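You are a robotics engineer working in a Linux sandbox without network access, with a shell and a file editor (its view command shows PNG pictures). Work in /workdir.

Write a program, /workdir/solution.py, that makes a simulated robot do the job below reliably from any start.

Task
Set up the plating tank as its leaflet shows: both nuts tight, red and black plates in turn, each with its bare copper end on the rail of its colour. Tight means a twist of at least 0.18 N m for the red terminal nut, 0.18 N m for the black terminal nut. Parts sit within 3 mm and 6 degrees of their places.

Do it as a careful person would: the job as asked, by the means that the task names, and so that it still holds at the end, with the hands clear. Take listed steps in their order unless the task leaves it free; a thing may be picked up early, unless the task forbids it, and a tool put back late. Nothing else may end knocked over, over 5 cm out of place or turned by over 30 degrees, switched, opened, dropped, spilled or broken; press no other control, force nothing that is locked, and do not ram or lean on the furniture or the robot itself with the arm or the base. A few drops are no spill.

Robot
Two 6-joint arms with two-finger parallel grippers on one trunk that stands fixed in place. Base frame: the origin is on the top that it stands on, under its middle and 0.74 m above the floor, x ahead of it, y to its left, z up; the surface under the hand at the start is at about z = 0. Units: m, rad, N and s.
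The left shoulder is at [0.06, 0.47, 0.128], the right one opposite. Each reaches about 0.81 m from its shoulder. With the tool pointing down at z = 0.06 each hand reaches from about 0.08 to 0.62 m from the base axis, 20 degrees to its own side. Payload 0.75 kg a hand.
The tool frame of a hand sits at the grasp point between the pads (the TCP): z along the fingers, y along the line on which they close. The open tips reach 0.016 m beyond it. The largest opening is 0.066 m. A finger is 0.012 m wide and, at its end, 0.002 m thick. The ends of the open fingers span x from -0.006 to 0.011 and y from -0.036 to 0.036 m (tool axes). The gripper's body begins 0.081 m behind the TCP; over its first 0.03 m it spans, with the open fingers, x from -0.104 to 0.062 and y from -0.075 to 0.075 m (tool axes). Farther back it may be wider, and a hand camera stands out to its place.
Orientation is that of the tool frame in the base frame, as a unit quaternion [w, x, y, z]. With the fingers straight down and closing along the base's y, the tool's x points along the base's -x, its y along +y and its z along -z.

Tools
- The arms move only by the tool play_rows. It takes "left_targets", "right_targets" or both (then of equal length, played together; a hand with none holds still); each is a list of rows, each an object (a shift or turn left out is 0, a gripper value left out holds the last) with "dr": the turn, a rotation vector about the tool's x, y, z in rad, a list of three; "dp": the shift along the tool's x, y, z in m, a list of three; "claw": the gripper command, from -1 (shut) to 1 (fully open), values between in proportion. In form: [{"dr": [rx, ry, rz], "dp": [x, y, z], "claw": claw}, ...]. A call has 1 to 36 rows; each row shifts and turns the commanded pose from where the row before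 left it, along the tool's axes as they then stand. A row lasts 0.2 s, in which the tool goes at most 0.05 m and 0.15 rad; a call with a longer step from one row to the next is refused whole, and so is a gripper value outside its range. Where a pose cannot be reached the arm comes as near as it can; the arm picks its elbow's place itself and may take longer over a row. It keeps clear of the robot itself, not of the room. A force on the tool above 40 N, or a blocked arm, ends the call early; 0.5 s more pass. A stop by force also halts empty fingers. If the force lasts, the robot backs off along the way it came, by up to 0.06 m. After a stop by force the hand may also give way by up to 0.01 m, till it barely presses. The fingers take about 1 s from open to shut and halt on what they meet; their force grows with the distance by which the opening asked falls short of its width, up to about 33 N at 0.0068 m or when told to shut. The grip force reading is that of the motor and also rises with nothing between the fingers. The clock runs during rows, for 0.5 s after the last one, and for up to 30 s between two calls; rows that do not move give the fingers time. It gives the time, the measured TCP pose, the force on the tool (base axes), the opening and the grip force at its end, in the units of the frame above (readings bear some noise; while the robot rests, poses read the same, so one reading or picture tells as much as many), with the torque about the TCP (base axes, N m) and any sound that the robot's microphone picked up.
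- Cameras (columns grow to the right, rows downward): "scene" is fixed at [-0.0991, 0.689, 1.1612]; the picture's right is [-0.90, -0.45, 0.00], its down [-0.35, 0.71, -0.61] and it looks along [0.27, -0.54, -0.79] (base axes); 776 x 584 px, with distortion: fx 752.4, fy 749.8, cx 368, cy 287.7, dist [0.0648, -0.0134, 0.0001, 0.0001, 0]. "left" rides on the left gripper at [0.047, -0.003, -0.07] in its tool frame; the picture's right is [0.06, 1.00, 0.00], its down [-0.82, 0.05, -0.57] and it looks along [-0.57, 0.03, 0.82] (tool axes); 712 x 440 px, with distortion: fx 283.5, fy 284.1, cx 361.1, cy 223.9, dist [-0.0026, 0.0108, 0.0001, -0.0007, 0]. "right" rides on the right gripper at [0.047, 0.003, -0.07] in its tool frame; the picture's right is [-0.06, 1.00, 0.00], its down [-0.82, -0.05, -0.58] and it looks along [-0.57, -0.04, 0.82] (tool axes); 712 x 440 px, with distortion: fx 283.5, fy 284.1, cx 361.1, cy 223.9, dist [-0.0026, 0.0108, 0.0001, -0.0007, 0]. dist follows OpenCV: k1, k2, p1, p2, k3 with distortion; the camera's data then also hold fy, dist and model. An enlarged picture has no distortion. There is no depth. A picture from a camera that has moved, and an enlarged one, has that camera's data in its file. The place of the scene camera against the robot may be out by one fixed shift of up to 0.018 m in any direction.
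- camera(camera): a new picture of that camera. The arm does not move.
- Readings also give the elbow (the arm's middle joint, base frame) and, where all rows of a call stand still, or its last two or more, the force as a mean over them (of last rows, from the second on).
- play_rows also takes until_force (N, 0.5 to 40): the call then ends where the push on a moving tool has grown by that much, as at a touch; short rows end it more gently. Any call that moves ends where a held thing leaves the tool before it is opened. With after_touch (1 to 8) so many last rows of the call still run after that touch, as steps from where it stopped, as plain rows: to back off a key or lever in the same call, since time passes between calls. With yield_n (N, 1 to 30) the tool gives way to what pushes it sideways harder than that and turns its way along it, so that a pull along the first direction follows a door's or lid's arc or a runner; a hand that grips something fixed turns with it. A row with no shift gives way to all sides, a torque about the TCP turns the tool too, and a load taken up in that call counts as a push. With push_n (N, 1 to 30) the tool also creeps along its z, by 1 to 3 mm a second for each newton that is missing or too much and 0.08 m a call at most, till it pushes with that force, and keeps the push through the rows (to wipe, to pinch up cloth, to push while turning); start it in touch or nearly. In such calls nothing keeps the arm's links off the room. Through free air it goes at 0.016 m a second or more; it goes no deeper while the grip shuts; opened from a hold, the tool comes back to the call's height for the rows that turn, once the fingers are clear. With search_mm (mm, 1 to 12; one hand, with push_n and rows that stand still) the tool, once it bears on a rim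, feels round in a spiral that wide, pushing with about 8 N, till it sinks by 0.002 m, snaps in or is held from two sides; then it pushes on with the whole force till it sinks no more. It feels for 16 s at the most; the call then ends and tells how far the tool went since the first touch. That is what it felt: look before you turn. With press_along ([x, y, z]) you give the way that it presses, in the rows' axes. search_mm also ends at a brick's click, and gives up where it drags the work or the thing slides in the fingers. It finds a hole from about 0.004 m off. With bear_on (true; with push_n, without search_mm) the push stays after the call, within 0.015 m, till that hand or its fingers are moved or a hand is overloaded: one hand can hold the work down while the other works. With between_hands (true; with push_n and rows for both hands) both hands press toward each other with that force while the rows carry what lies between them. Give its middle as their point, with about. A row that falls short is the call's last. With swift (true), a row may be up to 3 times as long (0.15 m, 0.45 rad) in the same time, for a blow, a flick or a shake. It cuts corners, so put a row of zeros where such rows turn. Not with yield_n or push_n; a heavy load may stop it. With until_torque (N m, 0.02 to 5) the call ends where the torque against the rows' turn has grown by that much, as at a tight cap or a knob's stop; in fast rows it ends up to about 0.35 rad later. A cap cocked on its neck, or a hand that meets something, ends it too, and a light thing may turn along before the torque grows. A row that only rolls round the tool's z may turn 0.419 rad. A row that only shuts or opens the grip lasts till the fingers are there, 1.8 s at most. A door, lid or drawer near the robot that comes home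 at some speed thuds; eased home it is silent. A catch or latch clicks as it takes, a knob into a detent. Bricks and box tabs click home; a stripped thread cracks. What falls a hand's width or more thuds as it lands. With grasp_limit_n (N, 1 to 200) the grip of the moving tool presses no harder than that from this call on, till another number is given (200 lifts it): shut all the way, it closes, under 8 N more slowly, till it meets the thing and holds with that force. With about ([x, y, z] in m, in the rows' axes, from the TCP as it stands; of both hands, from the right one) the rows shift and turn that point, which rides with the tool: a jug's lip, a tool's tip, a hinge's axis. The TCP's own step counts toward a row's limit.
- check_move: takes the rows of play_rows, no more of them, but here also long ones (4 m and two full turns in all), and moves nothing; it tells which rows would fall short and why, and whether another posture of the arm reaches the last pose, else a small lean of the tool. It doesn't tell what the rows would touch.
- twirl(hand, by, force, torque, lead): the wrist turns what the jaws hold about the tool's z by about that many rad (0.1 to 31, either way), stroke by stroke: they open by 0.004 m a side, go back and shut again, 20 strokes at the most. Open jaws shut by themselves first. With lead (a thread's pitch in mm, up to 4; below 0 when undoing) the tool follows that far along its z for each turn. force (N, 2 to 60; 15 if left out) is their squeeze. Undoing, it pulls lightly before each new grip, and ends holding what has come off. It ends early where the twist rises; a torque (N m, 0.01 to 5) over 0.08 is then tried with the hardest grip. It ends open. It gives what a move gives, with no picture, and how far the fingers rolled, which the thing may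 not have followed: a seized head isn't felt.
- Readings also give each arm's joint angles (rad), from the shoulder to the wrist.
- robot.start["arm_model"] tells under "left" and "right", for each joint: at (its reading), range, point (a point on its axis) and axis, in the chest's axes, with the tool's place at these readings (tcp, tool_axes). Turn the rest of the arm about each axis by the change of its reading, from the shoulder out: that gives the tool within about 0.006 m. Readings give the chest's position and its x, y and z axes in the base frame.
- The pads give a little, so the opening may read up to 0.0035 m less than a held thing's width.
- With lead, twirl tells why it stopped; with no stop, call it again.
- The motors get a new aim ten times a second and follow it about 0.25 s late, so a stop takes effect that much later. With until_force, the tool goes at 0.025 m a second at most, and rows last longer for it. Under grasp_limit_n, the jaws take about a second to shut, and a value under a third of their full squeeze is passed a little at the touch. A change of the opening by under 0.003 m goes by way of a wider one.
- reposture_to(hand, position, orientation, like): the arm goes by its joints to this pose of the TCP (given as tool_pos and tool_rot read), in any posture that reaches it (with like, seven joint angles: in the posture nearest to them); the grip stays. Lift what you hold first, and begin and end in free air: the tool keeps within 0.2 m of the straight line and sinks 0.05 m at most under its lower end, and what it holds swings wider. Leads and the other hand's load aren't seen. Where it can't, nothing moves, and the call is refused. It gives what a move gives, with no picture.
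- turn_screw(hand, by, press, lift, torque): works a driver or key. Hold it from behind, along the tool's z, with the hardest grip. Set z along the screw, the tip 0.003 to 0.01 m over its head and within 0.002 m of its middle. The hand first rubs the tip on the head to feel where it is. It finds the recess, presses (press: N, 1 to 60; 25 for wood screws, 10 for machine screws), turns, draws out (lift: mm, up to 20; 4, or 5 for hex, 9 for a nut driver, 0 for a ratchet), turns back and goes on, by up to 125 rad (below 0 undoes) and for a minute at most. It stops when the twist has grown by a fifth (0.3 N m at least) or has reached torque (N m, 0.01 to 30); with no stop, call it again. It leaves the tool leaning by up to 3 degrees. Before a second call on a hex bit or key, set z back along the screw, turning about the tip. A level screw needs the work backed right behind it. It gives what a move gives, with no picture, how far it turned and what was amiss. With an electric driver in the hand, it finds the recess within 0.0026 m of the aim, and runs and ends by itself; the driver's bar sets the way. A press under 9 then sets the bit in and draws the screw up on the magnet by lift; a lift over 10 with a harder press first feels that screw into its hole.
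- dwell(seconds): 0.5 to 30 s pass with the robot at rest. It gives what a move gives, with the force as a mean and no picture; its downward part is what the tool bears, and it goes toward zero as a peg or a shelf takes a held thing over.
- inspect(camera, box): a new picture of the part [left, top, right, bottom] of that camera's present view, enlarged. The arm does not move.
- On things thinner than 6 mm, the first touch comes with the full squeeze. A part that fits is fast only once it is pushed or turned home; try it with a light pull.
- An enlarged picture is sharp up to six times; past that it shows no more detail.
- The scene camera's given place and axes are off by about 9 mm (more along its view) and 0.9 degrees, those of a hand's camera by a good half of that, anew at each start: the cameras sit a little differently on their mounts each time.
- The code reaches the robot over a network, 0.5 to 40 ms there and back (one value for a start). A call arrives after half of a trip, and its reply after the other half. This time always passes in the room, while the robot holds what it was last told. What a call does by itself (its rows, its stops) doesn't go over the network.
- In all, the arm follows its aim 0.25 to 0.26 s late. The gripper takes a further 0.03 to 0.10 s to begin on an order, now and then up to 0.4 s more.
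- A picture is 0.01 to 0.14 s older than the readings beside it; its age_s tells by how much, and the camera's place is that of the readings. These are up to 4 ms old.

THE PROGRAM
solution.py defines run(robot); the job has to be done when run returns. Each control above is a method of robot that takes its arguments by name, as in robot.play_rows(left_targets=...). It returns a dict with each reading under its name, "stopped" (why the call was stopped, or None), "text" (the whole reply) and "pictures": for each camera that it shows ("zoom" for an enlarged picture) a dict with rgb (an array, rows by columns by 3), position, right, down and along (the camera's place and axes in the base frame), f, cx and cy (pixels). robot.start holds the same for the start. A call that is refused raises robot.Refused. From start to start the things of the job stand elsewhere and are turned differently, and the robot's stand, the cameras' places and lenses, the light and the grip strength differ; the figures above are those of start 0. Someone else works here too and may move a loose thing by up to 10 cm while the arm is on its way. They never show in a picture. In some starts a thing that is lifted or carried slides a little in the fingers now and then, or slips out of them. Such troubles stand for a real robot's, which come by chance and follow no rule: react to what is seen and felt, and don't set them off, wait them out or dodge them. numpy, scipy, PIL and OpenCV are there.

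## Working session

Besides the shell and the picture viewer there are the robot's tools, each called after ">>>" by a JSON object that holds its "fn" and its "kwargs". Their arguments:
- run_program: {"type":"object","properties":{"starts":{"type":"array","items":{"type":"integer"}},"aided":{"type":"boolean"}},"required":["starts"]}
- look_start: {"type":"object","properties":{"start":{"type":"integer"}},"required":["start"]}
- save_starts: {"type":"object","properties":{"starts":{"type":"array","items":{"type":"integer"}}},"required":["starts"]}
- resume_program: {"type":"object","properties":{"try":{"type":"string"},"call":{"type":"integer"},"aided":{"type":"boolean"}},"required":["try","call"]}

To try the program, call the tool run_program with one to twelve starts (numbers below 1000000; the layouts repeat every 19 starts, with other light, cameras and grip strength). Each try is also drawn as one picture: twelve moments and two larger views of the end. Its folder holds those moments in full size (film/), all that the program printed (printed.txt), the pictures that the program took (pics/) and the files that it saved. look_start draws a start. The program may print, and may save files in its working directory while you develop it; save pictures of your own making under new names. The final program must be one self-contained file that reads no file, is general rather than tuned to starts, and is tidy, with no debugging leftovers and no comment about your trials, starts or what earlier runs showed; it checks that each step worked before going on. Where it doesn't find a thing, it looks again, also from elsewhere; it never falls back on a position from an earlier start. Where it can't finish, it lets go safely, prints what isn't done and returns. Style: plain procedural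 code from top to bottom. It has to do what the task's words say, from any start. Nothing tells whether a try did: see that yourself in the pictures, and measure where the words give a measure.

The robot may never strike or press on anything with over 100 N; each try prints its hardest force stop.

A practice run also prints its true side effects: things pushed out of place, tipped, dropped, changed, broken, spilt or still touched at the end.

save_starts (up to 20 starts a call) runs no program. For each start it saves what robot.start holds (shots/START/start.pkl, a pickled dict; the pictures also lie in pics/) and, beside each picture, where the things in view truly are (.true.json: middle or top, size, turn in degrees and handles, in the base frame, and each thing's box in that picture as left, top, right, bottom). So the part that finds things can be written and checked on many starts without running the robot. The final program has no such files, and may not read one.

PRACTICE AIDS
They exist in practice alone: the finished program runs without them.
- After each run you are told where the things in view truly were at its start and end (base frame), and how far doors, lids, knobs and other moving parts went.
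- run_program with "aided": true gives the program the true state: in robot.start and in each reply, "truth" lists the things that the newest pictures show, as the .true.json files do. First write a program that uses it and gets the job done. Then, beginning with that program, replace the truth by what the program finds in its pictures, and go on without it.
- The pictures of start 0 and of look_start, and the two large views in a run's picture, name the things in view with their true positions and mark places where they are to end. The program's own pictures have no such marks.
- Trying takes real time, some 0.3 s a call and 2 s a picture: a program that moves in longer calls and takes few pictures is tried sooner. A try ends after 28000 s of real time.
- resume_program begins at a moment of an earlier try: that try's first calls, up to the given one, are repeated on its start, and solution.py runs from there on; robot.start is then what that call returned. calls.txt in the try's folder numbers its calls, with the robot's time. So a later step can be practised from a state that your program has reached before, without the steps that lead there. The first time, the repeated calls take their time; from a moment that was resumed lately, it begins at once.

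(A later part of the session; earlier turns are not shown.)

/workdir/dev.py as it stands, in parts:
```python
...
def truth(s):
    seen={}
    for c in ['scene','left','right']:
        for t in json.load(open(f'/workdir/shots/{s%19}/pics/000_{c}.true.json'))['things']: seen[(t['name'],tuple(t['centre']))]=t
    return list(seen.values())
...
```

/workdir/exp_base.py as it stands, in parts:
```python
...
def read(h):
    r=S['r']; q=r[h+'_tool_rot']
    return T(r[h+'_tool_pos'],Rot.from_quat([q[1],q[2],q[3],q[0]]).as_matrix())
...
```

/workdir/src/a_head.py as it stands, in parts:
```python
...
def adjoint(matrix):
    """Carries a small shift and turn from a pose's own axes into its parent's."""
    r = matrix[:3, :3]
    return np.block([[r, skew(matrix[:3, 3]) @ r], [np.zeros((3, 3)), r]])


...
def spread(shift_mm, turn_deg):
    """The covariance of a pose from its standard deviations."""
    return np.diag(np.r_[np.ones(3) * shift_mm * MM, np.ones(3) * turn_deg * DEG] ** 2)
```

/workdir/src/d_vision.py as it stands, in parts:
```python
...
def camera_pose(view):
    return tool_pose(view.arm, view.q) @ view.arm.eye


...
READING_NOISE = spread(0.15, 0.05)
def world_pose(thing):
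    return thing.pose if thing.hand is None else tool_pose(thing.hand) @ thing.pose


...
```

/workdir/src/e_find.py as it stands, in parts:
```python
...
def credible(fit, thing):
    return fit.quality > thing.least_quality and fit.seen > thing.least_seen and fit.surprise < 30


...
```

```bash
cd /workdir; cat src/d_vision.py src/e_find.py src/g_setup.py
```

```text
# ---------------------------------------------------------------- pictures

NEAR_BOX = [118, 0, 594, 294]
WIDE_BOX = [0, 0, 712, 440]


def make_view(arm, picture):
    axes = np.array([picture['right'], picture['down'], picture['along']]).T
    camera = pose(picture['position'], cv2.Rodrigues(cv2.Rodrigues(axes)[0])[0])
    view = Record(arm=arm, q=nominal_joints(arm, camera @ inv(arm.given_eye)), opening=arm.opening, maps={},
                  image=picture['rgb'].astype('f4'), f=picture['f'], centre=np.array([picture['cx'], picture['cy']]))
    view.size = np.array(view.image.shape[1::-1])
    view.fingers = make_shape(finger_solids(arm.opening / MM), step=2)
    return view


def take_view(arm, crop=NEAR_BOX):
    return make_view(arm, world.robot.inspect(camera=arm.name, box=crop)['pictures']['zoom'])


def camera_pose(view):
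    return tool_pose(view.arm, view.q) @ view.arm.eye


def pixels(view, points):
    return points[..., :2] / np.maximum(points[..., 2:], 0.005) * view.f + view.centre


def likeness(rgb, colour):
    """How well pixels match the colours with these indices, from 0 to 1."""
    level = np.log(rgb + 8)
    red, green, blue = level[..., 0], level[..., 1], level[..., 2]
    tone, total = TONE_TABLE[colour], 0
    for k, value in enumerate((red - green, green - blue, np.maximum(np.maximum(red, green), blue))):
        total = total + np.maximum(abs(value - tone[..., k]) / tone[..., k + 3] - 0.7, 0) ** 2
    return np.exp(-0.5 * total)


def colour_map(view, colour):
    """The likeness of a colour all over a picture; -1 on the fingers and on the border."""
    if colour not in view.maps:
        found = cv2.GaussianBlur(likeness(view.image, colour), (0, 0), 1.0)
        for solid in view.fingers.solids:
            corners = pixels(view, apply(inv(view.arm.eye), solid.corners)).round().astype('i4')
            cv2.fillConvexPoly(found, cv2.convexHull(corners), -1)
        view.maps[colour] = cv2.rectangle(found, (0, 0), tuple(view.size - 1), -1)
    return view.maps[colour]


def first_hits(shape, placed, rays):
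    """For rays from the camera (z = 1): the depth and the index of the first solid of a shape that they meet."""
    depth, index = np.full(len(rays), np.inf), np.full(len(rays), -1)
    origin, x, y = inv(placed)[:3, 3], rays[:, 0], rays[:, 1]
    for k, solid in enumerate(shape.solids):
        corners = apply(placed, solid.corners)
        flat = corners[:, :2] / np.maximum(corners[:, 2:], 1e-4)
        low, high = flat.min(0), flat.max(0)
        near = np.flatnonzero((x >= low[0]) & (x <= high[0]) & (y >= low[1]) & (y <= high[1]))
        if len(near):
            slope = rays[near] @ (placed[:3, :3] @ solid.planes[:, :3].T) + 1e-12
            cut = -(solid.planes[:, :3] @ origin + solid.planes[:, 3]) / slope
            enter, leave = np.where(slope < 0, cut, 0).max(1), np.where(slope > 0, cut, np.inf).min(1)
            hit = (enter < leave) & (enter < depth[near])
            depth[near[hit]], index[near[hit]] = enter[hit], k
    return depth, index


def scenery(view, but=None):
    """The fingers and the known things, each as (shape, pose in the camera's frame)."""
    to_camera = inv(camera_pose(view))
    return [(view.fingers, inv(view.arm.eye))] + [
        (thing.shape, inv(view.arm.eye) @ thing.pose if thing.hand is view.arm else to_camera @ world_pose(thing))
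        for thing in world.things if thing is not but and thing.pose is not None]


def outline(view, shape, placed, others):
    """The visible edge points of a shape: their indices, normals in the picture and the colours beyond them."""
    sight = shape.points - inv(placed)[:3, 3]
    index = np.flatnonzero(((shape.side_a * sight).sum(1) * (shape.side_b * sight).sum(1) < 0)
                           & (shape.colour != COLOUR['blind']))
    points = apply(placed, shape.points[index])
    uv = pixels(view, points)
    inside = (points[:, 2] > 0.01) & (uv > 4).all(1) & (uv < view.size - 5).all(1)
    index, points = index[inside], points[inside]
    normal = np.cross(shape.along[index], sight[index])
    normal *= np.sign((normal * (shape.side_a + shape.side_b)[index]).sum(1))[:, None]
    normal = (normal @ placed[:3, :3].T)[:, :2]
    normal /= norm(normal, axis=1)[:, None] + 1e-12
    gap = np.c_[normal, np.zeros(len(index))] * 1.5 / view.f
    rays = np.vstack([points / points[:, 2:] - gap, points / points[:, 2:] + gap])
    depth, own = first_hits(shape, placed, rays)
    colour = np.array([solid.colour for solid in shape.solids] + [-1])[own]
    for other, there in others:
        other_depth, hit = first_hits(other, there, rays)
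        nearer = other_depth < depth - 1.0 * MM
        depth[nearer], own[nearer] = other_depth[nearer], -1
        colour[nearer] = np.array([solid.colour for solid in other.solids])[hit[nearer]]
    n = len(index)
    beyond = colour[n:]
    keep = ((own[:n] == shape.solid[index]) & (beyond != shape.colour[index]) & (beyond != COLOUR['blind'])
            & ((depth[n:] > points[:, 2] - 4 * MM) | (own[n:] >= 0)))
    return index[keep], normal[keep], beyond[keep], inside.mean() if len(inside) else 0


def find_edges(view, uv, normal, inner, outer, reach):
    """For each outline point: the offset along its normal to the likeliest edge, and that edge's score."""
    steps = np.arange(-reach - 2, reach + 2.1)
    line = uv[:, None] + normal[:, None] * steps[:, None]
    tangent = (normal[:, ::-1] * [1, -1])[:, None]
    profile = sum(cv2.remap(view.image, (line + tangent * side).astype('f4'), None, cv2.INTER_LINEAR,
                            borderMode=cv2.BORDER_REPLICATE) for side in (-1.5, 0, 1.5)) / 3
    slope = norm(profile[:, 2:] - profile[:, :-2], axis=2)
    before, here, after = slope[:, :-2], slope[:, 1:-1], slope[:, 2:]
    inner, outer = inner[:, None], outer[:, None]
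    beyond = np.where(outer >= 0, likeness(profile[:, 4:], outer), 1)
    beyond *= np.where(inner < COLOUR['grey'], 1 - 0.7 * likeness(profile[:, 4:], inner), 1)
    score = here / (here + 25) * likeness(profile[:, :-4], inner) * (0.15 + 0.85 * beyond)
    score *= ((here >= before) & (here > after) & (here > 7)) * np.exp(-0.7 * (steps[2:-2] / reach) ** 2)
    best = np.arange(len(uv)), score.argmax(1)
    curve = before[best] - 2 * here[best] + after[best] - 1e-6
    return steps[2:-2][best[1]] + np.clip(0.5 * (before[best] - after[best]) / curve, -0.5, 0.5), score[best]


def fit_shape(view, shape, start, expected, covariance, others, reaches=(9, 5, 3, 3)):
    """Fits a shape's pose in the camera's frame to a picture, given a prior; tells how much of the outline agrees."""
    placed, prior = start, inv(covariance)
    for turn, reach in enumerate(reaches):
        if turn % 2 == 0:
            index, normal, beyond, framed = outline(view, shape, placed, others)
            points, length = shape.points[index], shape.length[index]
            if len(index) < 8:
                return Record(placed=placed, quality=0.0, seen=0.0)
        uv = pixels(view, apply(placed, points))
        offset, score = find_edges(view, uv, normal, shape.colour[index], beyond, reach)
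        target = uv + normal * offset[:, None]
        trust = np.minimum(score / 0.3, 1) * (score > 0.04) * np.minimum(length / (3 * MM), 1)
        for step in range(5):
            there = apply(placed, points)
            miss = ((target - pixels(view, there)) * normal).sum(1)
            pull = np.c_[normal, -(normal * there[:, :2]).sum(1) / there[:, 2]] * view.f / there[:, 2:] @ placed[:3, :3]
            jacobian = np.c_[pull, np.cross(points, pull)]
            weight = trust / (1 + (miss / max(0.7, reach / 2 * 0.7 ** step)) ** 2) ** 2
            information = jacobian.T @ (jacobian * weight[:, None])
            gradient = jacobian.T @ (weight * miss) - prior @ between(expected, placed)
            placed = placed @ twist(np.linalg.solve(information + prior, gradient))
    agrees = (abs(miss) < 1.2) & (score > 0.08)
    length = length * (shape.colour[index] < COLOUR['steel'])
    delta = between(expected, placed)
    return Record(placed=placed, information=information, delta=delta, surprise=delta @ prior @ delta, framed=framed,
                  quality=length[agrees].sum() / (length.sum() + 1e-9), seen=length[agrees].sum(), uv=pixels(view, there), ok=agrees)


def mark_scores(view, shape, rotations, positions):
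    """How well a shape's colour marks agree with a picture, for arrays of poses in the camera's frame."""
    total = 1
    for colour, points, wanted in shape.marks:
        there = (points @ np.swapaxes(rotations, -1, -2).astype('f4')) + positions[..., None, :].astype('f4')
        scale = np.float32(view.f) / np.maximum(there[..., 2], 0.005)
        u, v = (np.clip(there[..., k] * scale + np.float32(view.centre[k] + 0.5), 0, view.size[k] - 1).astype('i4')
                for k in (0, 1))
        value = colour_map(view, colour)[v, u]
        agreement = np.where(value < 0, 0.4, value if wanted else 1 - value).mean(-1)
        total = total * (0.05 + 0.95 * agreement if wanted else 0.25 + 0.75 * agreement)
    return total


# ---------------------------------------------------------------- the filter

ARM_STATES = 18
READING_NOISE = spread(0.15, 0.05)


def world_pose(thing):
    return thing.pose if thing.hand is None else tool_pose(thing.hand) @ thing.pose


def set_pose(thing, matrix, covariance, hand=None):
    """Starts a thing's estimate anew, in the base frame or in the tool frame of the hand that holds it."""
    thing.pose, thing.hand = matrix, hand
    world.covariance[thing.slot, :] = 0
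    world.covariance[:, thing.slot] = 0
    world.covariance[thing.slot, thing.slot] = covariance


def loosen(thing, covariance):
    world.covariance[thing.slot, thing.slot] += covariance


def expect(view, thing):
    """A thing's pose in the camera's frame, and its Jacobian over the filter's state. No thing: the fingers."""
    arm = view.arm
    jacobian = np.zeros((6, len(world.covariance)))
    if thing is None:
        placed = inv(arm.eye)
    elif thing.hand is arm:
        placed = inv(arm.eye) @ thing.pose
    else:
        placed = inv(camera_pose(view)) @ thing.pose
        to_thing = -adjoint(inv(thing.pose) @ arm.base)
        jacobian[:, arm.first:arm.first + 6] = to_thing @ chain(arm, view.q + arm.offset)[1]
        jacobian[:, arm.first + 6:arm.first + 12] = to_thing @ adjoint(pose(arm.shoulder))
    jacobian[:, arm.first + 12:arm.first + 18] = -adjoint(inv(placed))
    if thing is not None:
        jacobian[:, thing.slot] = np.eye(6)
    return placed, jacobian, jacobian @ world.covariance @ jacobian.T + READING_NOISE


def absorb(fit, jacobian, covariance):
    """Takes a fit into the filter."""
    link = world.covariance @ jacobian.T
    change = link @ np.linalg.solve(covariance, fit.delta)
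    gain = fit.information @ inv(np.eye(6) + covariance @ fit.information)
    world.covariance -= link @ (gain + gain.T) @ link.T / 2
    for arm in world.arms:
        offset, base, eye = change[arm.first:arm.first + ARM_STATES].reshape(3, 6)
        arm.offset = arm.offset + offset
        arm.base = arm.base @ pose(arm.shoulder) @ twist(base) @ pose(-arm.shoulder)
        arm.eye = arm.eye @ twist(eye)
    for thing in world.things:
        if thing.pose is not None:
            thing.pose = thing.pose @ twist(change[thing.slot])


# ---------------------------------------------------------------- finding things

def climb(view, shape, start, covariance, rounds=(1, 0.6, 0.3, 0.15), count=150):
    """Shifts and turns a pose at random, within a covariance, toward a better mark score."""
    root, best, top = np.linalg.cholesky(covariance), start, 0
    for scale in rounds:
        steps = world.random.standard_normal((count, 6)) @ root.T * scale
        steps[0] = 0
        turn = np.cross(np.eye(3), steps[:, None, 3:])
        scores = mark_scores(view, shape, best[:3, :3] @ (np.eye(3) + turn + turn @ turn / 2), apply(best, steps[:, :3]))
        best, top = best @ twist(steps[scores.argmax()]), scores.max()
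    return best, top


def measure(view, thing, tries=0):
    """Fits a thing near where it is expected; tries adds starts drawn from its uncertainty."""
    shape = view.fingers if thing is None else thing.shape
    expected, jacobian, covariance = expect(view, thing)
    others = [] if thing is None else scenery(view, thing)
    best = fit_shape(view, shape, expected, expected, covariance, others)
    for _ in range(tries):
        if best.quality > 0.9:
            break
        if shape.marks:
            start = climb(view, shape, expected, covariance, count=400)[0]
        else:
            start = expected @ twist(np.linalg.cholesky(covariance) @ world.random.standard_normal(6))
        fit = fit_shape(view, shape, start, expected, covariance, others, (14, 9, 5, 3, 3))
        if fit.quality * fit.seen > best.quality * best.seen:
            best = fit
    best.jacobian, best.covariance = jacobian, covariance
    return best


def credible(fit, thing):
    return fit.quality > thing.least_quality and fit.seen > thing.least_seen and fit.surprise < 30


def track(view, thing, tries=0):
    """Updates a thing from a picture if it shows there as expected."""
    fit = measure(view, thing, tries)
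    DEBUG('track', thing.name, view.arm.name, fit.quality, fit.seen, getattr(fit,'surprise',0), getattr(fit,'delta',np.zeros(6))*1000, np.sqrt(np.diag(fit.covariance))*1000)
    if credible(fit, thing):
        absorb(fit, fit.jacobian, fit.covariance)
    return credible(fit, thing)


def calibrate_eye(views):
    """Finds the camera's place on the hand from the fingers, which stay dark while the background changes."""
    view = Record(**vars(views[0]))
    view.image = np.max([v.image for v in views], axis=0)
    fit = measure(view, None, tries=25)
    if fit.quality < 0.75:
        raise Trouble(f'the {view.arm.name} camera does not show its fingers')
    absorb(fit, fit.jacobian, fit.covariance)


def guesses(view, thing, rest):
    """Poses (score, base frame) in a rest at which the thing's marks match a picture."""
    shape, camera = thing.shape, camera_pose(view)
    colour, anchor = shape.marks[0][0], rest.rotation @ shape.marks[0][1][0]
    height = rest.height + anchor[2]
    step = max(2, round(thing.grain * view.f / (camera[2, 3] - height)))
    uv = np.argwhere(colour_map(view, colour)[::step, ::step] > 0.35)[:, ::-1] * step
    rays = np.c_[(uv - view.centre) / view.f, np.ones(len(uv))]
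    sight = rays @ camera[:3, :3].T
    depth = (height - camera[2, 3]) / np.minimum(sight[:, 2], -1e-6)
    spots = camera[:3, 3] + sight * depth[:, None]
    keep = (spots[:, 0] > -0.02) & (spots[:, 0] < 0.72) & (abs(spots[:, 1]) < 0.8) & (depth > 0)
    for other, there in scenery(view, thing):
        other_depth, hit = first_hits(other, there, rays)
        keep &= (hit < 0) | (other_depth > depth + 12 * MM)
    spots = world.random.permutation(spots[keep])[:4000]
    if not len(spots):
        return []
    turns = np.array([rot_z(a) for a in np.arange(rest.yaws) * 2 * np.pi / rest.yaws])
    to_camera = inv(camera)
    rotations = to_camera[:3, :3] @ turns @ rest.rotation
    scores = np.vstack([mark_scores(view, shape, rotations, apply(to_camera, part[:, None] - turns @ anchor))
                        for part in np.array_split(spots, 1 + len(spots) * rest.yaws // 20000)])
    found = []
    while len(found) < 8 and scores.max() > 0.06:
        spot, yaw = np.unravel_index(scores.argmax(), scores.shape)
        found.append((scores.max(), pose(spots[spot] - turns[yaw] @ anchor, turns[yaw] @ rest.rotation)))
        alike = turns[:, :, 0] @ turns[yaw, :, 0] > np.cos(25 * DEG)
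        scores[np.ix_(norm(spots - spots[spot], axis=1) < 12 * MM, alike)] = 0
    return found


def rest_covariance(matrix, rest):
    to_thing = adjoint(pose(rotation=matrix[:3, :3].T))
    return to_thing @ spread([15, 15, rest.height_doubt], [rest.tilt_doubt, rest.tilt_doubt, 8]) @ to_thing.T


def detect(views, thing, rests):
    """Searches pictures for a thing in any of these rests and starts its estimate at the best match."""
    thing.pose, thing.hand, candidates, best = None, None, [], None
    for view in views:
        to_camera = inv(camera_pose(view))
        for rest in rests:
            for score, matrix in guesses(view, thing, rest):
                doubt = spread(2, 1) + rest_covariance(matrix, rest) / 4
                start, score = climb(view, thing.shape, to_camera @ matrix, doubt)
                candidates.append((score, view, rest, matrix, start))
    candidates.sort(key=lambda candidate: -candidate[0])
    for score, view, rest, matrix, start in candidates[:14]:
        if best and (score < 0.5 * candidates[0][0] or best[0] > 0.85 * score ** 0.3):
            break
        set_pose(thing, matrix, rest_covariance(matrix, rest))
        expected, jacobian, covariance = expect(view, thing)
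        fit = fit_shape(view, thing.shape, start, expected, covariance, scenery(view, thing))
        merit = fit.quality * score ** 0.3 * min(1, fit.seen / thing.least_seen / 2)
        DEBUG('cand', thing.name, score, fit.quality, fit.seen, getattr(fit,'surprise',0), matrix[:3, 3])
        if credible(fit, thing) and (best is None or merit > best[0]):
            best = merit, view, rest, matrix, fit, jacobian, covariance
    thing.pose = None
    if best is None:
        return False
    merit, view, rest, matrix, fit, jacobian, covariance = best
    set_pose(thing, matrix, rest_covariance(matrix, rest))
    absorb(fit, jacobian, covariance)
    DEBUG('found', thing.name, merit, fit.quality, fit.seen)
    for other in views:
        if other is not view:
            track(other, thing, tries=2)
    return True


# ---------------------------------------------------------------- the things and the robot

RIM = 95.5 * MM


def make_rest(height, yaws, rotation=np.eye(3), height_doubt=0.5, tilt_doubt=0.5):
    """A way to lie: the origin's height (mm), the yaws to try, and how sure height (mm) and tilt (degrees) are."""
    return Record(height=height * MM, yaws=yaws, rotation=rotation, height_doubt=height_doubt, tilt_doubt=tilt_doubt)


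def add_thing(name, kind, shape, rests, least_seen, grain=3, least_quality=0.55):
    first = 2 * ARM_STATES + 6 * len(world.things)
    thing = Record(name=name, kind=kind, shape=shape, rests=rests, least_seen=least_seen * MM, grain=grain * MM,
                   least_quality=least_quality, slot=slice(first, first + 6), pose=None, hand=None, done=False)
    world.things.append(thing)
    return thing


def make_things():
    world.things = []
    world.tank = add_thing('tank', 'tank', tank_shape(), [make_rest(95.5, 90, height_doubt=0.3, tilt_doubt=0.1)], 200, 6)
    for colour, count in (('red', 4), ('black', 3)):
        shape = plate_shape(colour)
        for k in range(count):
            add_thing(f'{colour} plate {k + 1}', 'plate', shape, [make_rest(83, 90, height_doubt=1, tilt_doubt=1.5)], 90,
                      3 if colour == 'red' else 4, 0.4)
    add_thing('sparger', 'sparger', sparger_shape(), [make_rest(8, 90, height_doubt=4, tilt_doubt=2)], 200, 4, 0.45)
    for colour in ('red', 'black'):
        add_thing(f'{colour} rail', 'rail', rail_shape(colour), [make_rest(8, 150, height_doubt=8, tilt_doubt=5)], 150, 4)
    for name, colour, cap, stem in (('heater', 'orange', 9.9, 7), ('probe', 'green', 7.9, 5), ('thermometer', 'yellow', 7.4, 3)):
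        add_thing(name, 'probe', probe_shape(colour, cap, stem), [make_rest(8, 1, height_doubt=1, tilt_doubt=2)], 35, 2)
    for colour in ('red', 'black'):
        rests = [make_rest(3, 1, height_doubt=5, tilt_doubt=5), make_rest(6, 12, rot_y(47 * DEG), 4, 8),
                 make_rest(15, 12, rot_y(90 * DEG), 4, 5)]
        add_thing(f'{colour} nut', 'nut', nut_shape(colour), rests, 35, 3)


def make_arm(name, side, start):
    arm = Record(name=name, side=side, shoulder=np.array([0.06, 0.47 * side, 0.128]), first=ARM_STATES * (side < 0),
                 offset=np.zeros(6), base=np.eye(4), play=np.zeros(6), held=None)
    arm.q = np.delete(start['arm_model'][name]['at'], 2)
    arm.aim, arm.opening = arm.q.copy(), start[name + '_gripper_width']
    picture = start['pictures'][name]
    axes = np.array([picture['right'], picture['down'], picture['along']]).T
    arm.given_eye = inv(chain(arm, arm.q)[0]) @ pose(picture['position'], cv2.Rodrigues(cv2.Rodrigues(axes)[0])[0])
    arm.eye = arm.given_eye.copy()
    return arm


def set_up(robot):
    world.robot, world.random = robot, np.random.default_rng(0)
    world.arms = [make_arm('left', 1, robot.start), make_arm('right', -1, robot.start)]
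    make_things()
    doubt = np.r_[0.025, 0.02, 0.025, 0.045, 0.04, 0.04, [2 * MM] * 3, [0.25 * DEG] * 3, [3.5 * MM] * 3, [0.4 * DEG] * 3]
    world.covariance = np.diag(np.r_[doubt, doubt, np.zeros(6 * len(world.things))] ** 2)
```

```bash
cd /workdir; cat off.py t11.py; cat exp_base.py exp_kin.py e6.py; cat dev.py mont.py
```

```text
# offline harness
import pickle,sys,time,glob,numpy as np
np.set_printoptions(precision=4, suppress=True, linewidth=200)
VERB=set()
def DEBUG(tag,*a):
    if tag in VERB: print(tag,*[np.round(x,3) if not isinstance(x,str) else x for x in a])
for f in sorted(glob.glob('/workdir/src/[a-y]_*.py')): exec(compile(open(f).read(),f,'exec'))
from dev import truth
from scipy.spatial.transform import Rotation as Rot
TN={'tank':'plating tank','sparger':'air sparger','red rail':'red bus rail','black rail':'black bus rail','red nut':'red terminal nut','black nut':'black terminal nut','heater':'immersion heater','probe':'reference probe','thermometer':'stem thermometer'}
MID={'tank':[0,0,-.0415],'sparger':[0,0,.061],'rail':[0,0,.0065],'nut':[0,0,.0085],'probe':[0,0,.045],'plate':[0,0,-.0208]}
def truths(s):
    import re
    return TR[s%19]
def middle(t): return apply(world_pose(t),MID[t.kind])
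def terr(t,T):
    n=TN.get(t.name) or ('anode plate' if 'red' in t.name else 'cathode plate')
    c=[np.array(x['centre']) for x in T if x['name']==n]
    if t.pose is None: return 'MISSING'
    if not c: return 'notruth'
    e=min((middle(t)-x for x in c),key=norm)*1000
    return '%d,%d,%d'%tuple(e.round())
def load_survey(s):
    D=pickle.load(open(f'/workdir/survey/{s}.pkl','rb'))
    L=pickle.load(open(glob.glob(f'/workdir/runs/01[01]_start{s}/log.pkl')[0],'rb'))
    set_up(Record(start=L[0][2])); V=[]
    for h,tag,p,r in D:
        arm=world.arms[h=='right']; arm.opening=r[h+'_gripper_width']; V.append(make_view(arm,p))
    return V
def overlay(view,things=None,z=1):
    im=np.ascontiguousarray(view.image[:,:,::-1].astype('u1')); im=cv2.resize(im,None,fx=z,fy=z,interpolation=cv2.INTER_CUBIC)
    for t in [None]+[t for t in (things or world.things) if t.pose is not None and (t.hand is None or t.hand is view.arm)]:
        sh=view.fingers if t is None else t.shape; M=expect(view,t)[0]; i=outline(view,sh,M,scenery(view,t) if t else [])[0]
        for u in pixels(view,apply(M,sh.points[i])): cv2.circle(im,(int((u[0]+.5)*z*16-8),int((u[1]+.5)*z*16-8)),10,(0,255,0) if t else (255,255,0),-1,cv2.LINE_AA,4)
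    return im
def sheet(ims,out='v/a.png',cols=3):
    ims=list(ims)
    while len(ims)%cols: ims.append(ims[0]*0)
    cv2.imwrite(out,np.vstack([np.hstack(ims[i:i+cols]) for i in range(0,len(ims),cols)]))
from off import *
import off
for a in sys.argv[2:]: VERB.add(a)
for s in eval(sys.argv[1]):
    V=load_survey(s); T=truth(s); t0=time.time(); out=[]
    for arm in world.arms: calibrate_eye([v for v in V if v.arm is arm])
    tm=[time.time()-t0]
    for t in world.things:
        t0=time.time(); detect(V,t,t.rests); tm.append(time.time()-t0)
    print(s,' '.join(t.name[:1]+t.kind[:2]+':'+terr(t,T) for t in world.things),'time %.1f'%sum(tm)); 
print(np.round(tm,1)); sheet([overlay(v) for v in V])
import numpy as np, cv2, pickle, time
from scipy.spatial.transform import Rotation as Rot
np.set_printoptions(precision=4, suppress=True, linewidth=200)
LOG=[]
S={}
def call(name, **kw):
    r=getattr(S['robot'],name)(**kw)
    if 'left_tool_pos' in r: S['r']=r
    LOG.append((name,kw,{k:(v if k!='pictures' else {c:{a:b for a,b in p.items() if a!='rgb'} for c,p in v.items()}) for k,v in r.items()}))
    return r
def T(p,R):
    M=np.eye(4); M[:3,:3]=R; M[:3,3]=p; return M
def read(h):
    r=S['r']; q=r[h+'_tool_rot']
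    return T(r[h+'_tool_pos'],Rot.from_quat([q[1],q[2],q[3],q[0]]).as_matrix())
def down(yaw,lean=0):
    return Rot.from_euler('z',yaw,degrees=True).as_matrix()@np.diag([-1.,1,-1])@Rot.from_euler('y',-lean,degrees=True).as_matrix()
def rows_to(A,B,step=0.03,turn=0.12):
    rv=Rot.from_matrix(A[:3,:3].T@B[:3,:3]).as_rotvec(); d=B[:3,3]-A[:3,3]
    n=int(max(1,np.ceil(np.linalg.norm(d)/step),np.ceil(np.linalg.norm(rv)/turn)))
    return [dict(dr=(rv/n).tolist(),dp=((A[:3,:3]@Rot.from_rotvec(rv*i/n).as_matrix()).T@d/n).tolist()) for i in range(n)]
def move(h,B,claw=None,step=0.03,**kw):
    rows=rows_to(read(h),B,step)
    if claw is not None: rows[0]['claw']=claw
    for i in range(0,len(rows),36): r=call('play_rows',**{h+'_targets':rows[i:i+36]},**kw)
    return r
def err(h,B):
    A=read(h); return np.r_[(A[:3,3]-B[:3,3])*1000,np.degrees(Rot.from_matrix(A[:3,:3]@B[:3,:3].T).as_rotvec())].round(2)
def run(robot):
    S['robot']=robot; S['r']=robot.start
    LOG.append(('start',{}, {k:(v if k!='pictures' else {c:{a:b for a,b in p.items() if a!='rgb'} for c,p in v.items()}) for k,v in robot.start.items()}))
    try: main(robot)
    finally: pickle.dump(LOG,open('log.pkl','wb'))
SIDE={'left':1.,'right':-1.}
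LO=np.array([-3.054,-1.815,0.035,-3.054,-1.83,-3.054]); HI=np.array([3.054,1.2217,3.106,3.054,2.199,3.054])
def Rz(a): c,s=np.cos(a),np.sin(a); return np.array([[c,-s,0],[s,c,0],[0,0,1.]])
def Ry(a): c,s=np.cos(a),np.sin(a); return np.array([[c,0,s],[0,1.,0],[-s,0,c]])
def fk(h,q):
    s=-SIDE[h]; R=Rz(s*q[0])@Ry(q[1]); p=np.array([.06,.47*SIDE[h],.128])+R@[.0595,0,.3]
    R=R@Ry(q[2]); p=p+R[:,2]*.3; R=R@Rz(s*q[3])@Ry(q[4])@Rz(s*q[5])
    return T(p+R[:,2]*.1998,R)
def ik(h,M):
    s=-SIDE[h]; w=M[:3,3]-.1998*M[:3,2]-[.06,.47*SIDE[h],.128]
    a=np.arctan2(w[1],w[0]); r=np.hypot(w[0],w[1]); d=np.linalg.norm(w); L=np.hypot(.0595,.3); o=np.arctan2(.0595,.3)
    c=(d*d-L*L-.09)/(2*L*.3)
    if abs(c)>1: return None
    e=np.arccos(c); q1=np.arctan2(r,w[2])-np.arctan2(.3*np.sin(e),L+.3*np.cos(e))-o; q2=e+o
    W=(Rz(a)@Ry(q1+q2)).T@M[:3,:3]
    return np.array([s*a,q1,q2,s*np.arctan2(W[1,2],W[0,2]),np.arccos(np.clip(W[2,2],-1,1)),s*np.arctan2(W[2,1],-W[2,0])])
C={}
def cmd(h):
    if h not in C: C[h]=read(h)
    return C[h]
def play(h,poses,claw=None,**kw):
    rows=[]; A=cmd(h)
    for B in poses:
        rows+=rows_to(A,B,0.045,0.14); A=B
    if claw is not None: rows[0]['claw']=claw
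    for i in range(0,len(rows),36): r=call('play_rows',**{h+'_targets':rows[i:i+36]},**kw)
    C[h]=A
    if r['stopped']: print('STOPPED',r['stopped']); C[h]=read(h)
    return r
def jmove(h,B,claw=None):
    q0,q1=ik(h,cmd(h)),ik(h,B); n=int(np.ceil(max(np.abs(q1-q0).max()/.12,np.linalg.norm(B[:3,3]-cmd(h)[:3,3])/.04,1)))
    return play(h,[fk(h,q0+(q1-q0)*(i+1)/n) for i in range(n)],claw)
def ok(h,B):
    q=ik(h,B); return q is not None and (q>LO+.05).all() and (q<HI-.05).all() and q[2]>.4
def look_pose(target,yaw,lean,dist,ang=18):
    R=down(yaw,lean); d=R@[-np.sin(np.radians(ang)),0,np.cos(np.radians(ang))]
    return T(np.array(target)-dist*d-R@[.047,0,-.07],R)
DATA=[]
def snap(h,tag,box=[118,0,594,294]):
    r=call('inspect',camera=h,box=box); z=r['pictures']['zoom']
    DATA.append((h,tag,z,{k:v for k,v in S['r'].items() if k!='pictures'}))
def cam_pose(p,yaw,lean):
    R=down(yaw,lean); return T(np.array(p)-R@[.047,0,-.07],R)
VIEWS={'left':[((.28,.14,.42),90,-22),((.31,.33,.44),90,-17),((.33,.53,.44),-90,-17)],'right':[((.28,-.14,.42),-90,-25),((.29,-.31,.44),-90,-17)]}
def main(robot):
    jmove('right',T([.25,-.42,.3],down(0)))
    for h in VIEWS:
        for p,yaw,lean in VIEWS[h]:
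            B=cam_pose(p,yaw,lean); assert ok(h,B); jmove(h,B); snap(h,'S')
        jmove(h,T([.25,.42*SIDE[h],.3],down(0)))
    pickle.dump(DATA,open('data.pkl','wb'))
import numpy as np, cv2, json, pickle, glob
from scipy.spatial.transform import Rotation as Rot
np.set_printoptions(precision=4, suppress=True, linewidth=200)
def loadpic(f):
    f=f[:-4] if f.endswith('.png') else f
    d=json.load(open(f+'.json')); d['rgb']=cv2.imread(f+'.png')[:,:,::-1].copy()
    for k in ('position','right','down','along','dist'):
        if k in d: d[k]=np.array(d[k],float)
    return d
def truth(s):
    seen={}
    for c in ['scene','left','right']:
        for t in json.load(open(f'/workdir/shots/{s%19}/pics/000_{c}.true.json'))['things']: seen[(t['name'],tuple(t['centre']))]=t
    return list(seen.values())
def rect(p,c,yaw,z,hx,hy,res=4):
    xs=np.arange(-hx*res,hx*res)/res/1000; ys=-np.arange(-hy*res,hy*res)/res/1000
    X,Y=np.meshgrid(xs,ys); a=np.radians(yaw)
    P=np.stack([c[0]+X*np.cos(a)-Y*np.sin(a),c[1]+X*np.sin(a)+Y*np.cos(a),X*0+z],-1)-p['position']
    d=P@p['along']; u=P@p['right']/d*p['f']+p['cx']; v=P@p['down']/d*p['f']+p['cy']
    im=cv2.remap(p['rgb'][:,:,::-1].copy(),u.astype('f4'),v.astype('f4'),cv2.INTER_CUBIC); im=np.clip(im*1.5,0,255).astype('u1')
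    o=im.copy()
    for x in range(-hx//10*10,hx,10): cv2.line(o,((x+hx)*res,0),((x+hx)*res,2*hy*res),(255,255,0) if x%50==0 else (200,200,200),1)
    for y in range(-hy//10*10,hy,10): cv2.line(o,(0,(y+hy)*res),(2*hx*res,(y+hy)*res),(255,255,0) if y%50==0 else (200,200,200),1)
    return cv2.addWeighted(o,.35,im,.65,0)
import cv2,sys,numpy as np
# usage: mont.py out cols width files...
out,cols,w=sys.argv[1],int(sys.argv[2]),int(sys.argv[3]); fs=sys.argv[4:]
ims=[]
for f in fs:
    im=cv2.imread(f); h=int(im.shape[0]*w/im.shape[1]); im=cv2.resize(im,(w,h),interpolation=cv2.INTER_AREA if w<im.shape[1] else cv2.INTER_CUBIC)
    cv2.putText(im,f.split('/')[-1][:-4],(4,14),0,0.45,(0,255,255),1); ims.append(im)
H=max(i.shape[0] for i in ims)
ims=[np.pad(i,((0,H-i.shape[0]),(0,0),(0,0))) for i in ims]
while len(ims)%cols: ims.append(np.zeros_like(ims[0]))
cv2.imwrite(out,np.vstack([np.hstack(ims[i:i+cols]) for i in range(0,len(ims),cols)]))
```

View /workdir/start0/pics/000_scene.png

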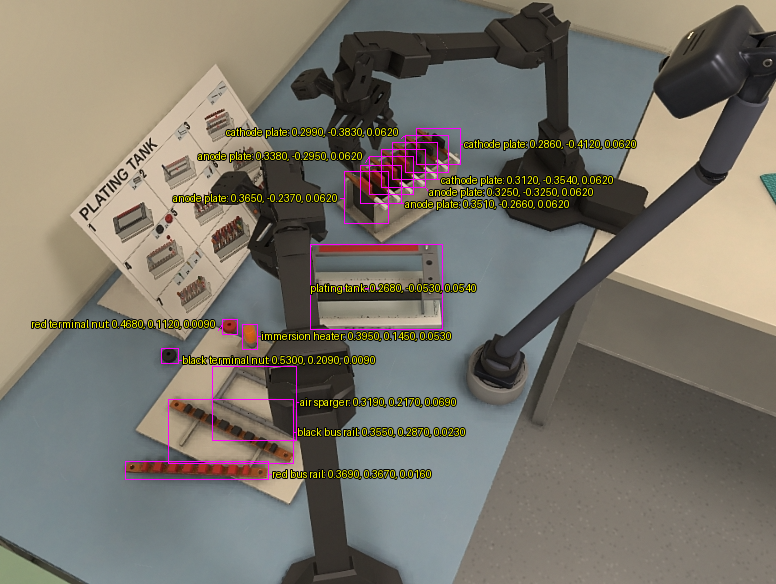

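```bash
cd /workdir; export OMP_NUM_THREADS=1 OPENBLAS_NUM_THREADS=1; python t11.py "[6]" found track | cut -c1-220 | head -70; python - <<'E'
from dev import *
for t in truth(6): print({k:t[k] for k in t if k!='box'})
E
```

```text
found tank 0.765 0.779 1.647
track tank left 0.844 1.148 12.737 [  9.611  -8.194  -7.017  13.822  25.42  -73.168] [27.603 20.662 19.165 48.452 48.084 59.871]
track tank left 0.0 0.0 0 [0. 0. 0. 0. 0. 0.] [5.009 2.436 2.703 5.585 4.388 2.625]
track tank left 0.0 0.0 0 [0. 0. 0. 0. 0. 0.] [10.366  3.79   5.354  9.874 14.184  4.795]
track tank right 0.0 0.0 0 [0. 0. 0. 0. 0. 0.] [4.887 2.02  2.226 5.022 3.757 2.639]
found red plate 1 0.928 0.931 0.36
track red plate 1 left 0.0 0.0 0 [0. 0. 0. 0. 0. 0.] [0.586 0.467 0.983 3.859 6.545 4.148]
track red plate 1 left 0.0 0.0 0 [0. 0. 0. 0. 0. 0.] [5.288 2.292 3.757 6.258 7.158 4.595]
track red plate 1 left 0.0 0.0 0 [0. 0. 0. 0. 0. 0.] [10.356  3.606  7.004  8.285 16.093  6.067]
track red plate 1 right 0.834 0.325 15.182 [ 13.276  -9.792  -2.814 -14.278   0.86   -6.533] [4.158 2.604 1.624 5.617 5.808 4.126]
found red plate 2 0.928 0.931 0.36
track red plate 2 left 0.0 0.0 0 [0. 0. 0. 0. 0. 0.] [0.665 0.605 1.03  3.898 6.499 4.146]
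track red plate 2 left 0.0 0.0 0 [0. 0. 0. 0. 0. 0.] [3.023 2.012 3.173 5.386 7.011 4.49 ]
track red plate 2 left 0.0 0.0 0 [0. 0. 0. 0. 0. 0.] [ 6.783  3.485  5.935  7.57  12.862  5.98 ]
track red plate 2 right 1.0 0.195 0.964 [0.583 0.154 0.343 0.34  0.52  0.221] [0.619 0.766 1.241 3.922 5.513 3.722]
found red plate 3 0.928 0.931 0.36
track red plate 3 left 0.0 0.0 0 [0. 0. 0. 0. 0. 0.] [0.598 0.519 1.029 3.874 6.574 4.126]
track red plate 3 left 0.0 0.0 0 [0. 0. 0. 0. 0. 0.] [2.862 1.733 3.104 5.343 7.078 4.471]
track red plate 3 left 0.0 0.0 0 [0. 0. 0. 0. 0. 0.] [ 6.399  3.072  5.868  7.568 12.49   5.936]
track red plate 3 right 1.0 0.195 0.97 [0.365 0.099 0.237 0.085 1.372 0.036] [0.383 0.487 1.117 3.833 5.534 3.681]
found red plate 4 0.87 0.873 0.312
track red plate 4 left 0.0 0.0 0 [0. 0. 0. 0. 0. 0.] [ 0.708  0.489  1.192  4.705 13.729  3.636]
track red plate 4 left 0.0 0.0 0 [0. 0. 0. 0. 0. 0.] [ 2.939  1.723  3.374  6.061 13.997  4.015]
track red plate 4 left 0.0 0.0 0 [0. 0. 0. 0. 0. 0.] [ 6.398  3.012  6.267  8.096 17.321  5.574]
track red plate 4 right 0.937 0.287 1.513 [-0.366 -0.174 -0.015 -2.584 -1.573 -0.201] [ 0.406  0.382  1.008  4.036 13.227  3.03 ]
found black plate 1 0.971 0.973 0.348
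track black plate 1 left 0.0 0.0 0 [0. 0. 0. 0. 0. 0.] [0.785 0.486 1.266 4.239 7.619 3.504]
track black plate 1 left 0.0 0.0 0 [0. 0. 0. 0. 0. 0.] [3.041 1.675 3.588 5.682 8.108 3.904]
track black plate 1 left 0.0 0.0 0 [0. 0. 0. 0. 0. 0.] [ 6.435  2.964  6.613  7.806 12.939  5.517]
track black plate 1 right 0.0 0.0 0 [0. 0. 0. 0. 0. 0.] [0.349 0.364 1.02  3.525 6.524 2.876]
found black plate 2 0.919 0.922 0.329
track black plate 2 left 0.0 0.0 0 [0. 0. 0. 0. 0. 0.] [ 0.756  0.476  1.239 10.981 14.601  3.411]
track black plate 2 left 0.0 0.0 0 [0. 0. 0. 0. 0. 0.] [ 2.972  1.679  3.476 11.617 14.85   3.815]
track black plate 2 left 0.0 0.0 0 [0. 0. 0. 0. 0. 0.] [ 6.353  2.935  6.439 12.774 17.956  5.426]
track black plate 2 right 1.0 0.003 0.372 [-0.2   -0.033  0.01  -0.412  6.592 -0.201] [ 0.39   0.353  1.023 10.755 14.146  2.74 ]
found black plate 3 0.97 0.973 0.35
track black plate 3 left 0.0 0.0 0 [0. 0. 0. 0. 0. 0.] [0.837 0.51  1.285 4.341 6.29  4.035]
track black plate 3 left 0.0 0.0 0 [0. 0. 0. 0. 0. 0.] [3.092 1.696 3.698 5.755 6.878 4.389]
track black plate 3 left 0.0 0.0 0 [0. 0. 0. 0. 0. 0.] [ 6.487  2.981  6.798  7.858 12.196  5.871]
track black plate 3 right 0.0 0.0 0 [0. 0. 0. 0. 0. 0.] [0.341 0.391 0.992 3.677 4.897 3.505]
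found sparger 0.705 0.885 0.888
track sparger left 0.814 0.931 5.533 [-4.485  0.283 -0.336 -6.611  6.279  1.857] [2.362 2.001 1.504 9.084 6.079 3.18 ]
track sparger left 0.819 0.728 55.202 [ 15.432  -7.932   1.923 -15.353 -22.849  22.522] [3.053 2.073 1.041 6.111 8.046 4.436]
track sparger right 0.0 0.0 0 [0. 0. 0. 0. 0. 0.] [0.693 0.479 0.914 4.019 4.791 2.652]
track sparger right 0.0 0.0 0 [0. 0. 0. 0. 0. 0.] [0.791 0.589 1.671 4.415 5.072 2.77 ]
found red rail 0.872 0.874 0.709
track red rail left 0.0 0.0 0 [0. 0. 0. 0. 0. 0.] [ 2.711  2.458  1.252 21.19  13.675  4.522]
track red rail left 0.446 0.265 19.891 [ 11.951   6.273   1.342  17.231 -20.073  -4.52 ] [ 2.776  2.36   1.013 20.79  13.784  4.85 ]
track red rail right 0.0 0.0 0 [0. 0. 0. 0. 0. 0.] [ 2.886  2.367  1.513 21.145 13.851  4.895]
track red rail right 0.0 0.0 0 [0. 0. 0. 0. 0. 0.] [ 2.942  2.409  2.296 21.216 13.972  4.927]
found black rail 0.984 1.0 0.814
track black rail left 0.166 0.006 0.08 [ 0.002  0.08   0.118  0.687 -0.851  0.09 ] [ 0.414  0.479  0.95  17.612  9.873  1.886]
track black rail left 0.899 0.829 47.048 [ 13.377  -6.842   2.323 -12.186 -15.308  17.017] [ 2.891  1.958  0.884 18.253 12.051  4.594]
track black rail right 0.0 0.0 0 [0. 0. 0. 0. 0. 0.] [ 0.825  0.58   1.207 17.641 10.608  2.7  ]
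track black rail right 0.0 0.0 0 [0. 0. 0. 0. 0. 0.] [ 0.943  0.68   1.925 17.733 10.743  2.819]
found heater 0.991 1.0 0.102
track heater left 0.0 0.0 0.015 [ 0.058  0.037  0.058  0.131 -0.566  0.728] [  0.73    0.835   1.234  10.014   9.279 127.028]
track heater left 0.0 0.0 0 [0. 0. 0. 0. 0. 0.] [  3.204   2.078   1.816  11.241  11.468 127.101]
track heater right 0.0 0.0 0 [0. 0. 0. 0. 0. 0.] [  0.903   0.896   1.22   10.087   9.976 127.035]
track heater right 0.0 0.0 0 [0. 0. 0. 0. 0. 0.] [  0.951   0.972   1.738  10.256  10.124 127.042]
found probe 0.976 1.0 0.105
track probe left 1.0 0.105 4.176 [ -0.004  -1.131   2.049  -1.375  -2.587 -20.871] [  0.604   1.427   1.349  17.671   6.889 135.585]
track probe left 0.0 0.0 0 [0. 0. 0. 0. 0. 0.] [ 3.017  2.376  1.64  15.671  8.612 87.563]
track probe right 0.0 0.0 0 [0. 0. 0. 0. 0. 0.] [ 0.673  1.197  0.918 14.532  6.334 87.411]
track probe right 0.0 0.0 0 [0. 0. 0. 0. 0. 0.] [ 0.763  1.237  1.575 14.636  6.569 87.42 ]
found thermometer 0.987 1.0 0.102
track thermometer left 0.681 0.069 1.04 [-0.329  1.584  0.42  15.379  4.257  7.304] [  0.715   1.771   1.181  22.032   9.032 100.838]
track thermometer left 0.0 0.0 0 [0. 0. 0. 0. 0. 0.] [ 3.007  2.231  1.656 14.776 10.149 96.911]
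track thermometer right 0.0 0.0 0 [0. 0. 0. 0. 0. 0.] [ 0.809  1.095  1.047 13.449  8.606 96.772]
track thermometer right 0.0 0.0 0 [0. 0. 0. 0. 0. 0.] [ 0.871  1.147  1.63  13.568  8.774 96.779]
{'name': 'plating tank', 'centre': [0.263, -0.034, 0.054], 'size': [0.26, 0.124, 0.108], 'yaw': -179.0, 'tilt': 0, 'foot_top_z': [0.0, 0.108]}
{'name': 'air sparger', 'centre': [0.318, 0.284, 0.069], 'size': [0.188, 0.074, 0.122], 'yaw': 1.0, 'tilt': 0, 'foot_top_z': [0.008, 0.13]}
{'name': 'red bus rail', 'centre': [0.366, 0.477, 0.007], 'size': [0.228, 0.014, 0.013], 'yaw': 163.0, 'tilt': 0, 'foot_top_z': [0.0, 0.013]}
{'name': 'black bus rail', 'centre': [0.353, 0.355, 0.023], 'size': [0.228, 0.014, 0.013], 'yaw': 1.0, 'tilt': 0, 'foot_top_z': [0.016, 0.029]}
{'name': 'anode plate', 'centre': [0.272, -0.19, 0.062], 'size': [0.008, 0.124, 0.096], 'yaw': -76.0, 'tilt': 0, 'foot_top_z': [0.014, 0.11]}
{'name': 'cathode plate', 'centre': [0.303, -0.314, 0.062], 'size': [0.008, 0.124, 0.096], 'yaw': -76.0, 'tilt': 0, 'foot_top_z': [0.014, 0.11]}
{'name': 'anode plate', 'centre': [0.28, -0.221, 0.062], 'size': [0.008, 0.124, 0.096], 'yaw': -76.0, 'tilt': 0, 'foot_top_z': [0.014, 0.11]}
{'name': 'cathode plate', 'centre': [0.311, -0.345, 0.062], 'size': [0.008, 0.124, 0.096], 'yaw': -76.0, 'tilt': 0, 'foot_top_z': [0.014, 0.11]}
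{'name': 'anode plate', 'centre': [0.288, -0.252, 0.062], 'size': [0.008, 0.124, 0.096], 'yaw': -76.0, 'tilt': 0, 'foot_top_z': [0.014, 0.11]}
{'name': 'cathode plate', 'centre': [0.318, -0.376, 0.062], 'size': [0.008, 0.124, 0.096], 'yaw': -76.0, 'tilt': 0, 'foot_top_z': [0.014, 0.11]}
{'name': 'anode plate', 'centre': [0.295, -0.283, 0.062], 'size': [0.008, 0.124, 0.096], 'yaw': -76.0, 'tilt': 0, 'foot_top_z': [0.014, 0.11]}
{'name': 'immersion heater', 'centre': [0.396, 0.214, 0.053], 'size': [0.02, 0.02, 0.09], 'yaw': -89.0, 'tilt': 0, 'foot_top_z': [0.008, 0.098]}
{'name': 'stem thermometer', 'centre': [0.341, 0.213, 0.053], 'size': [0.015, 0.015, 0.09], 'yaw': -89.0, 'tilt': 0, 'foot_top_z': [0.008, 0.098]}
{'name': 'reference probe', 'centre': [0.291, 0.212, 0.053], 'size': [0.016, 0.016, 0.09], 'yaw': -89.0, 'tilt': 0, 'foot_top_z': [0.008, 0.098]}
{'name': 'red terminal nut', 'centre': [0.464, 0.208, 0.017], 'size': [0.026, 0.026, 0.017], 'yaw': 0.0, 'tilt': 0, 'foot_top_z': [0.008, 0.025]}
{'name': 'black terminal nut', 'centre': [0.512, 0.382, 0.013], 'size': [0.026, 0.026, 0.017], 'yaw': -89.0, 'tilt': 90, 'foot_top_z': [-0.003, 0.029]}
```

```bash
cd /workdir; export OMP_NUM_THREADS=1 OPENBLAS_NUM_THREADS=1; python - <<'E'
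import re
p='src/d_vision.py'; s=open(p).read()
s=s.replace("READING_NOISE = spread(0.15, 0.05)\n","")
s=s.replace("""    jacobian[:, arm.first + 12:arm.first + 18] = -adjoint(inv(placed))
    if thing is not None:
        jacobian[:, thing.slot] = np.eye(6)
    return placed, jacobian, jacobian @ world.covariance @ jacobian.T + READING_NOISE
""","""    jacobian[:, arm.first + 12:arm.first + 18] = -adjoint(inv(placed))
    if thing is not None:
        jacobian[:, thing.slot] = np.eye(6)
    doubt, distance = jacobian @ world.covariance @ jacobian.T, norm(placed[:3, 3])
    return placed, jacobian, doubt + 0.01 * np.diag(np.diag(doubt)) + spread(0.15 + 6 * distance ** 2, 0.05 + 0.5 * distance)
""")
open(p,'w').write(s)
p='src/e_find.py'; s=open(p).read()
s=s.replace("""        if credible(fit, thing) and (best is None or merit > best[0]):""","""        spot = (camera_pose(view) @ fit.placed)[:3, 3]
        taken = any(other.pose is not None and other is not thing and other.kind == thing.kind
                    and norm(world_pose(other)[:3, 3] - spot) < 10 * MM for other in world.things)
        if credible(fit, thing) and not taken and (best is None or merit > best[0]):""")
open(p,'w').write(s)
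E
sed -i 's/^    DEBUG(.track.*/    if fit.seen: DEBUG("track", thing.name, view.arm.name, fit.quality, fit.seen, fit.surprise, (fit.delta*1000).round(), (np.sqrt(np.diag(fit.covariance))*1000).round())/' src/e_find.py
python t11.py "[6]" track | cut -c1-220
```

```text
track tank left 0.275 0.559 10.131 [   0.  -37.  -50. -105.  -38.  -91.] [28. 21. 19. 49. 49. 62.]
track red plate 1 right 0.966 0.374 2.82 [ 6. -5. -3. -0.  3. -4.] [ 7.  4.  2.  9. 11. 16.]
track red plate 2 right 0.833 0.325 0.313 [ 1. -1. -0. -3.  2. -1.] [ 3.  3.  2.  8.  8. 16.]
track red plate 3 right 0.937 0.287 0.705 [-0. -0. -0. -6. -3. -1.] [ 2.  2.  2.  8. 14. 15.]
track red plate 4 right 0.753 0.291 0.275 [ 0.  0.  0.  3. -2.  0.] [ 2.  2.  2.  7.  8. 15.]
track sparger left 0.824 0.943 9.444 [-26.  -2.  -5. -10.  -1.  -3.] [11.  8.  5. 17. 18. 17.]
track sparger left 0.781 0.685 5.42 [-12.  -1.  -3.  -0.  11. -13.] [ 9.  4.  3. 11. 15. 11.]
track red rail left 0.761 0.519 1.434 [ 3. -2.  1.  5.  2. -4.] [ 3.  3.  3. 23. 19. 17.]
track black rail left 0.912 0.841 0.906 [-1.  2.  0.  1. -4. -1.] [ 3.  3.  2. 21. 15. 16.]
track probe left 1.0 0.105 0.711 [ 0. -0. -0. -8. -5.  1.] [  3.   3.   3.  13.  11. 138.]
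track thermometer left 0.841 0.086 0.262 [ 1.  1. -0.  8.  3.  2.] [  3.   3.   3.  21.  12. 100.]
6 tta:-9,3,0 rpl:-9,3,0 rpl:-9,3,0 rpl:-8,3,0 rpl:-9,3,0 bpl:-9,2,0 bpl:-9,3,0 bpl:-8,2,0 ssp:12,0,0 rra:12,-3,3 bra:11,-2,3 hpr:11,-5,0 ppr:9,-3,0 tpr:10,-3,0 rnu:13,-7,-5 bnu:MISSING time 13.0
[0.1 0.6 0.4 0.3 0.2 0.5 1.4 1.4 1.4 3.  0.3 2.3 0.1 0.1 0.1 0.2 0.6]
```

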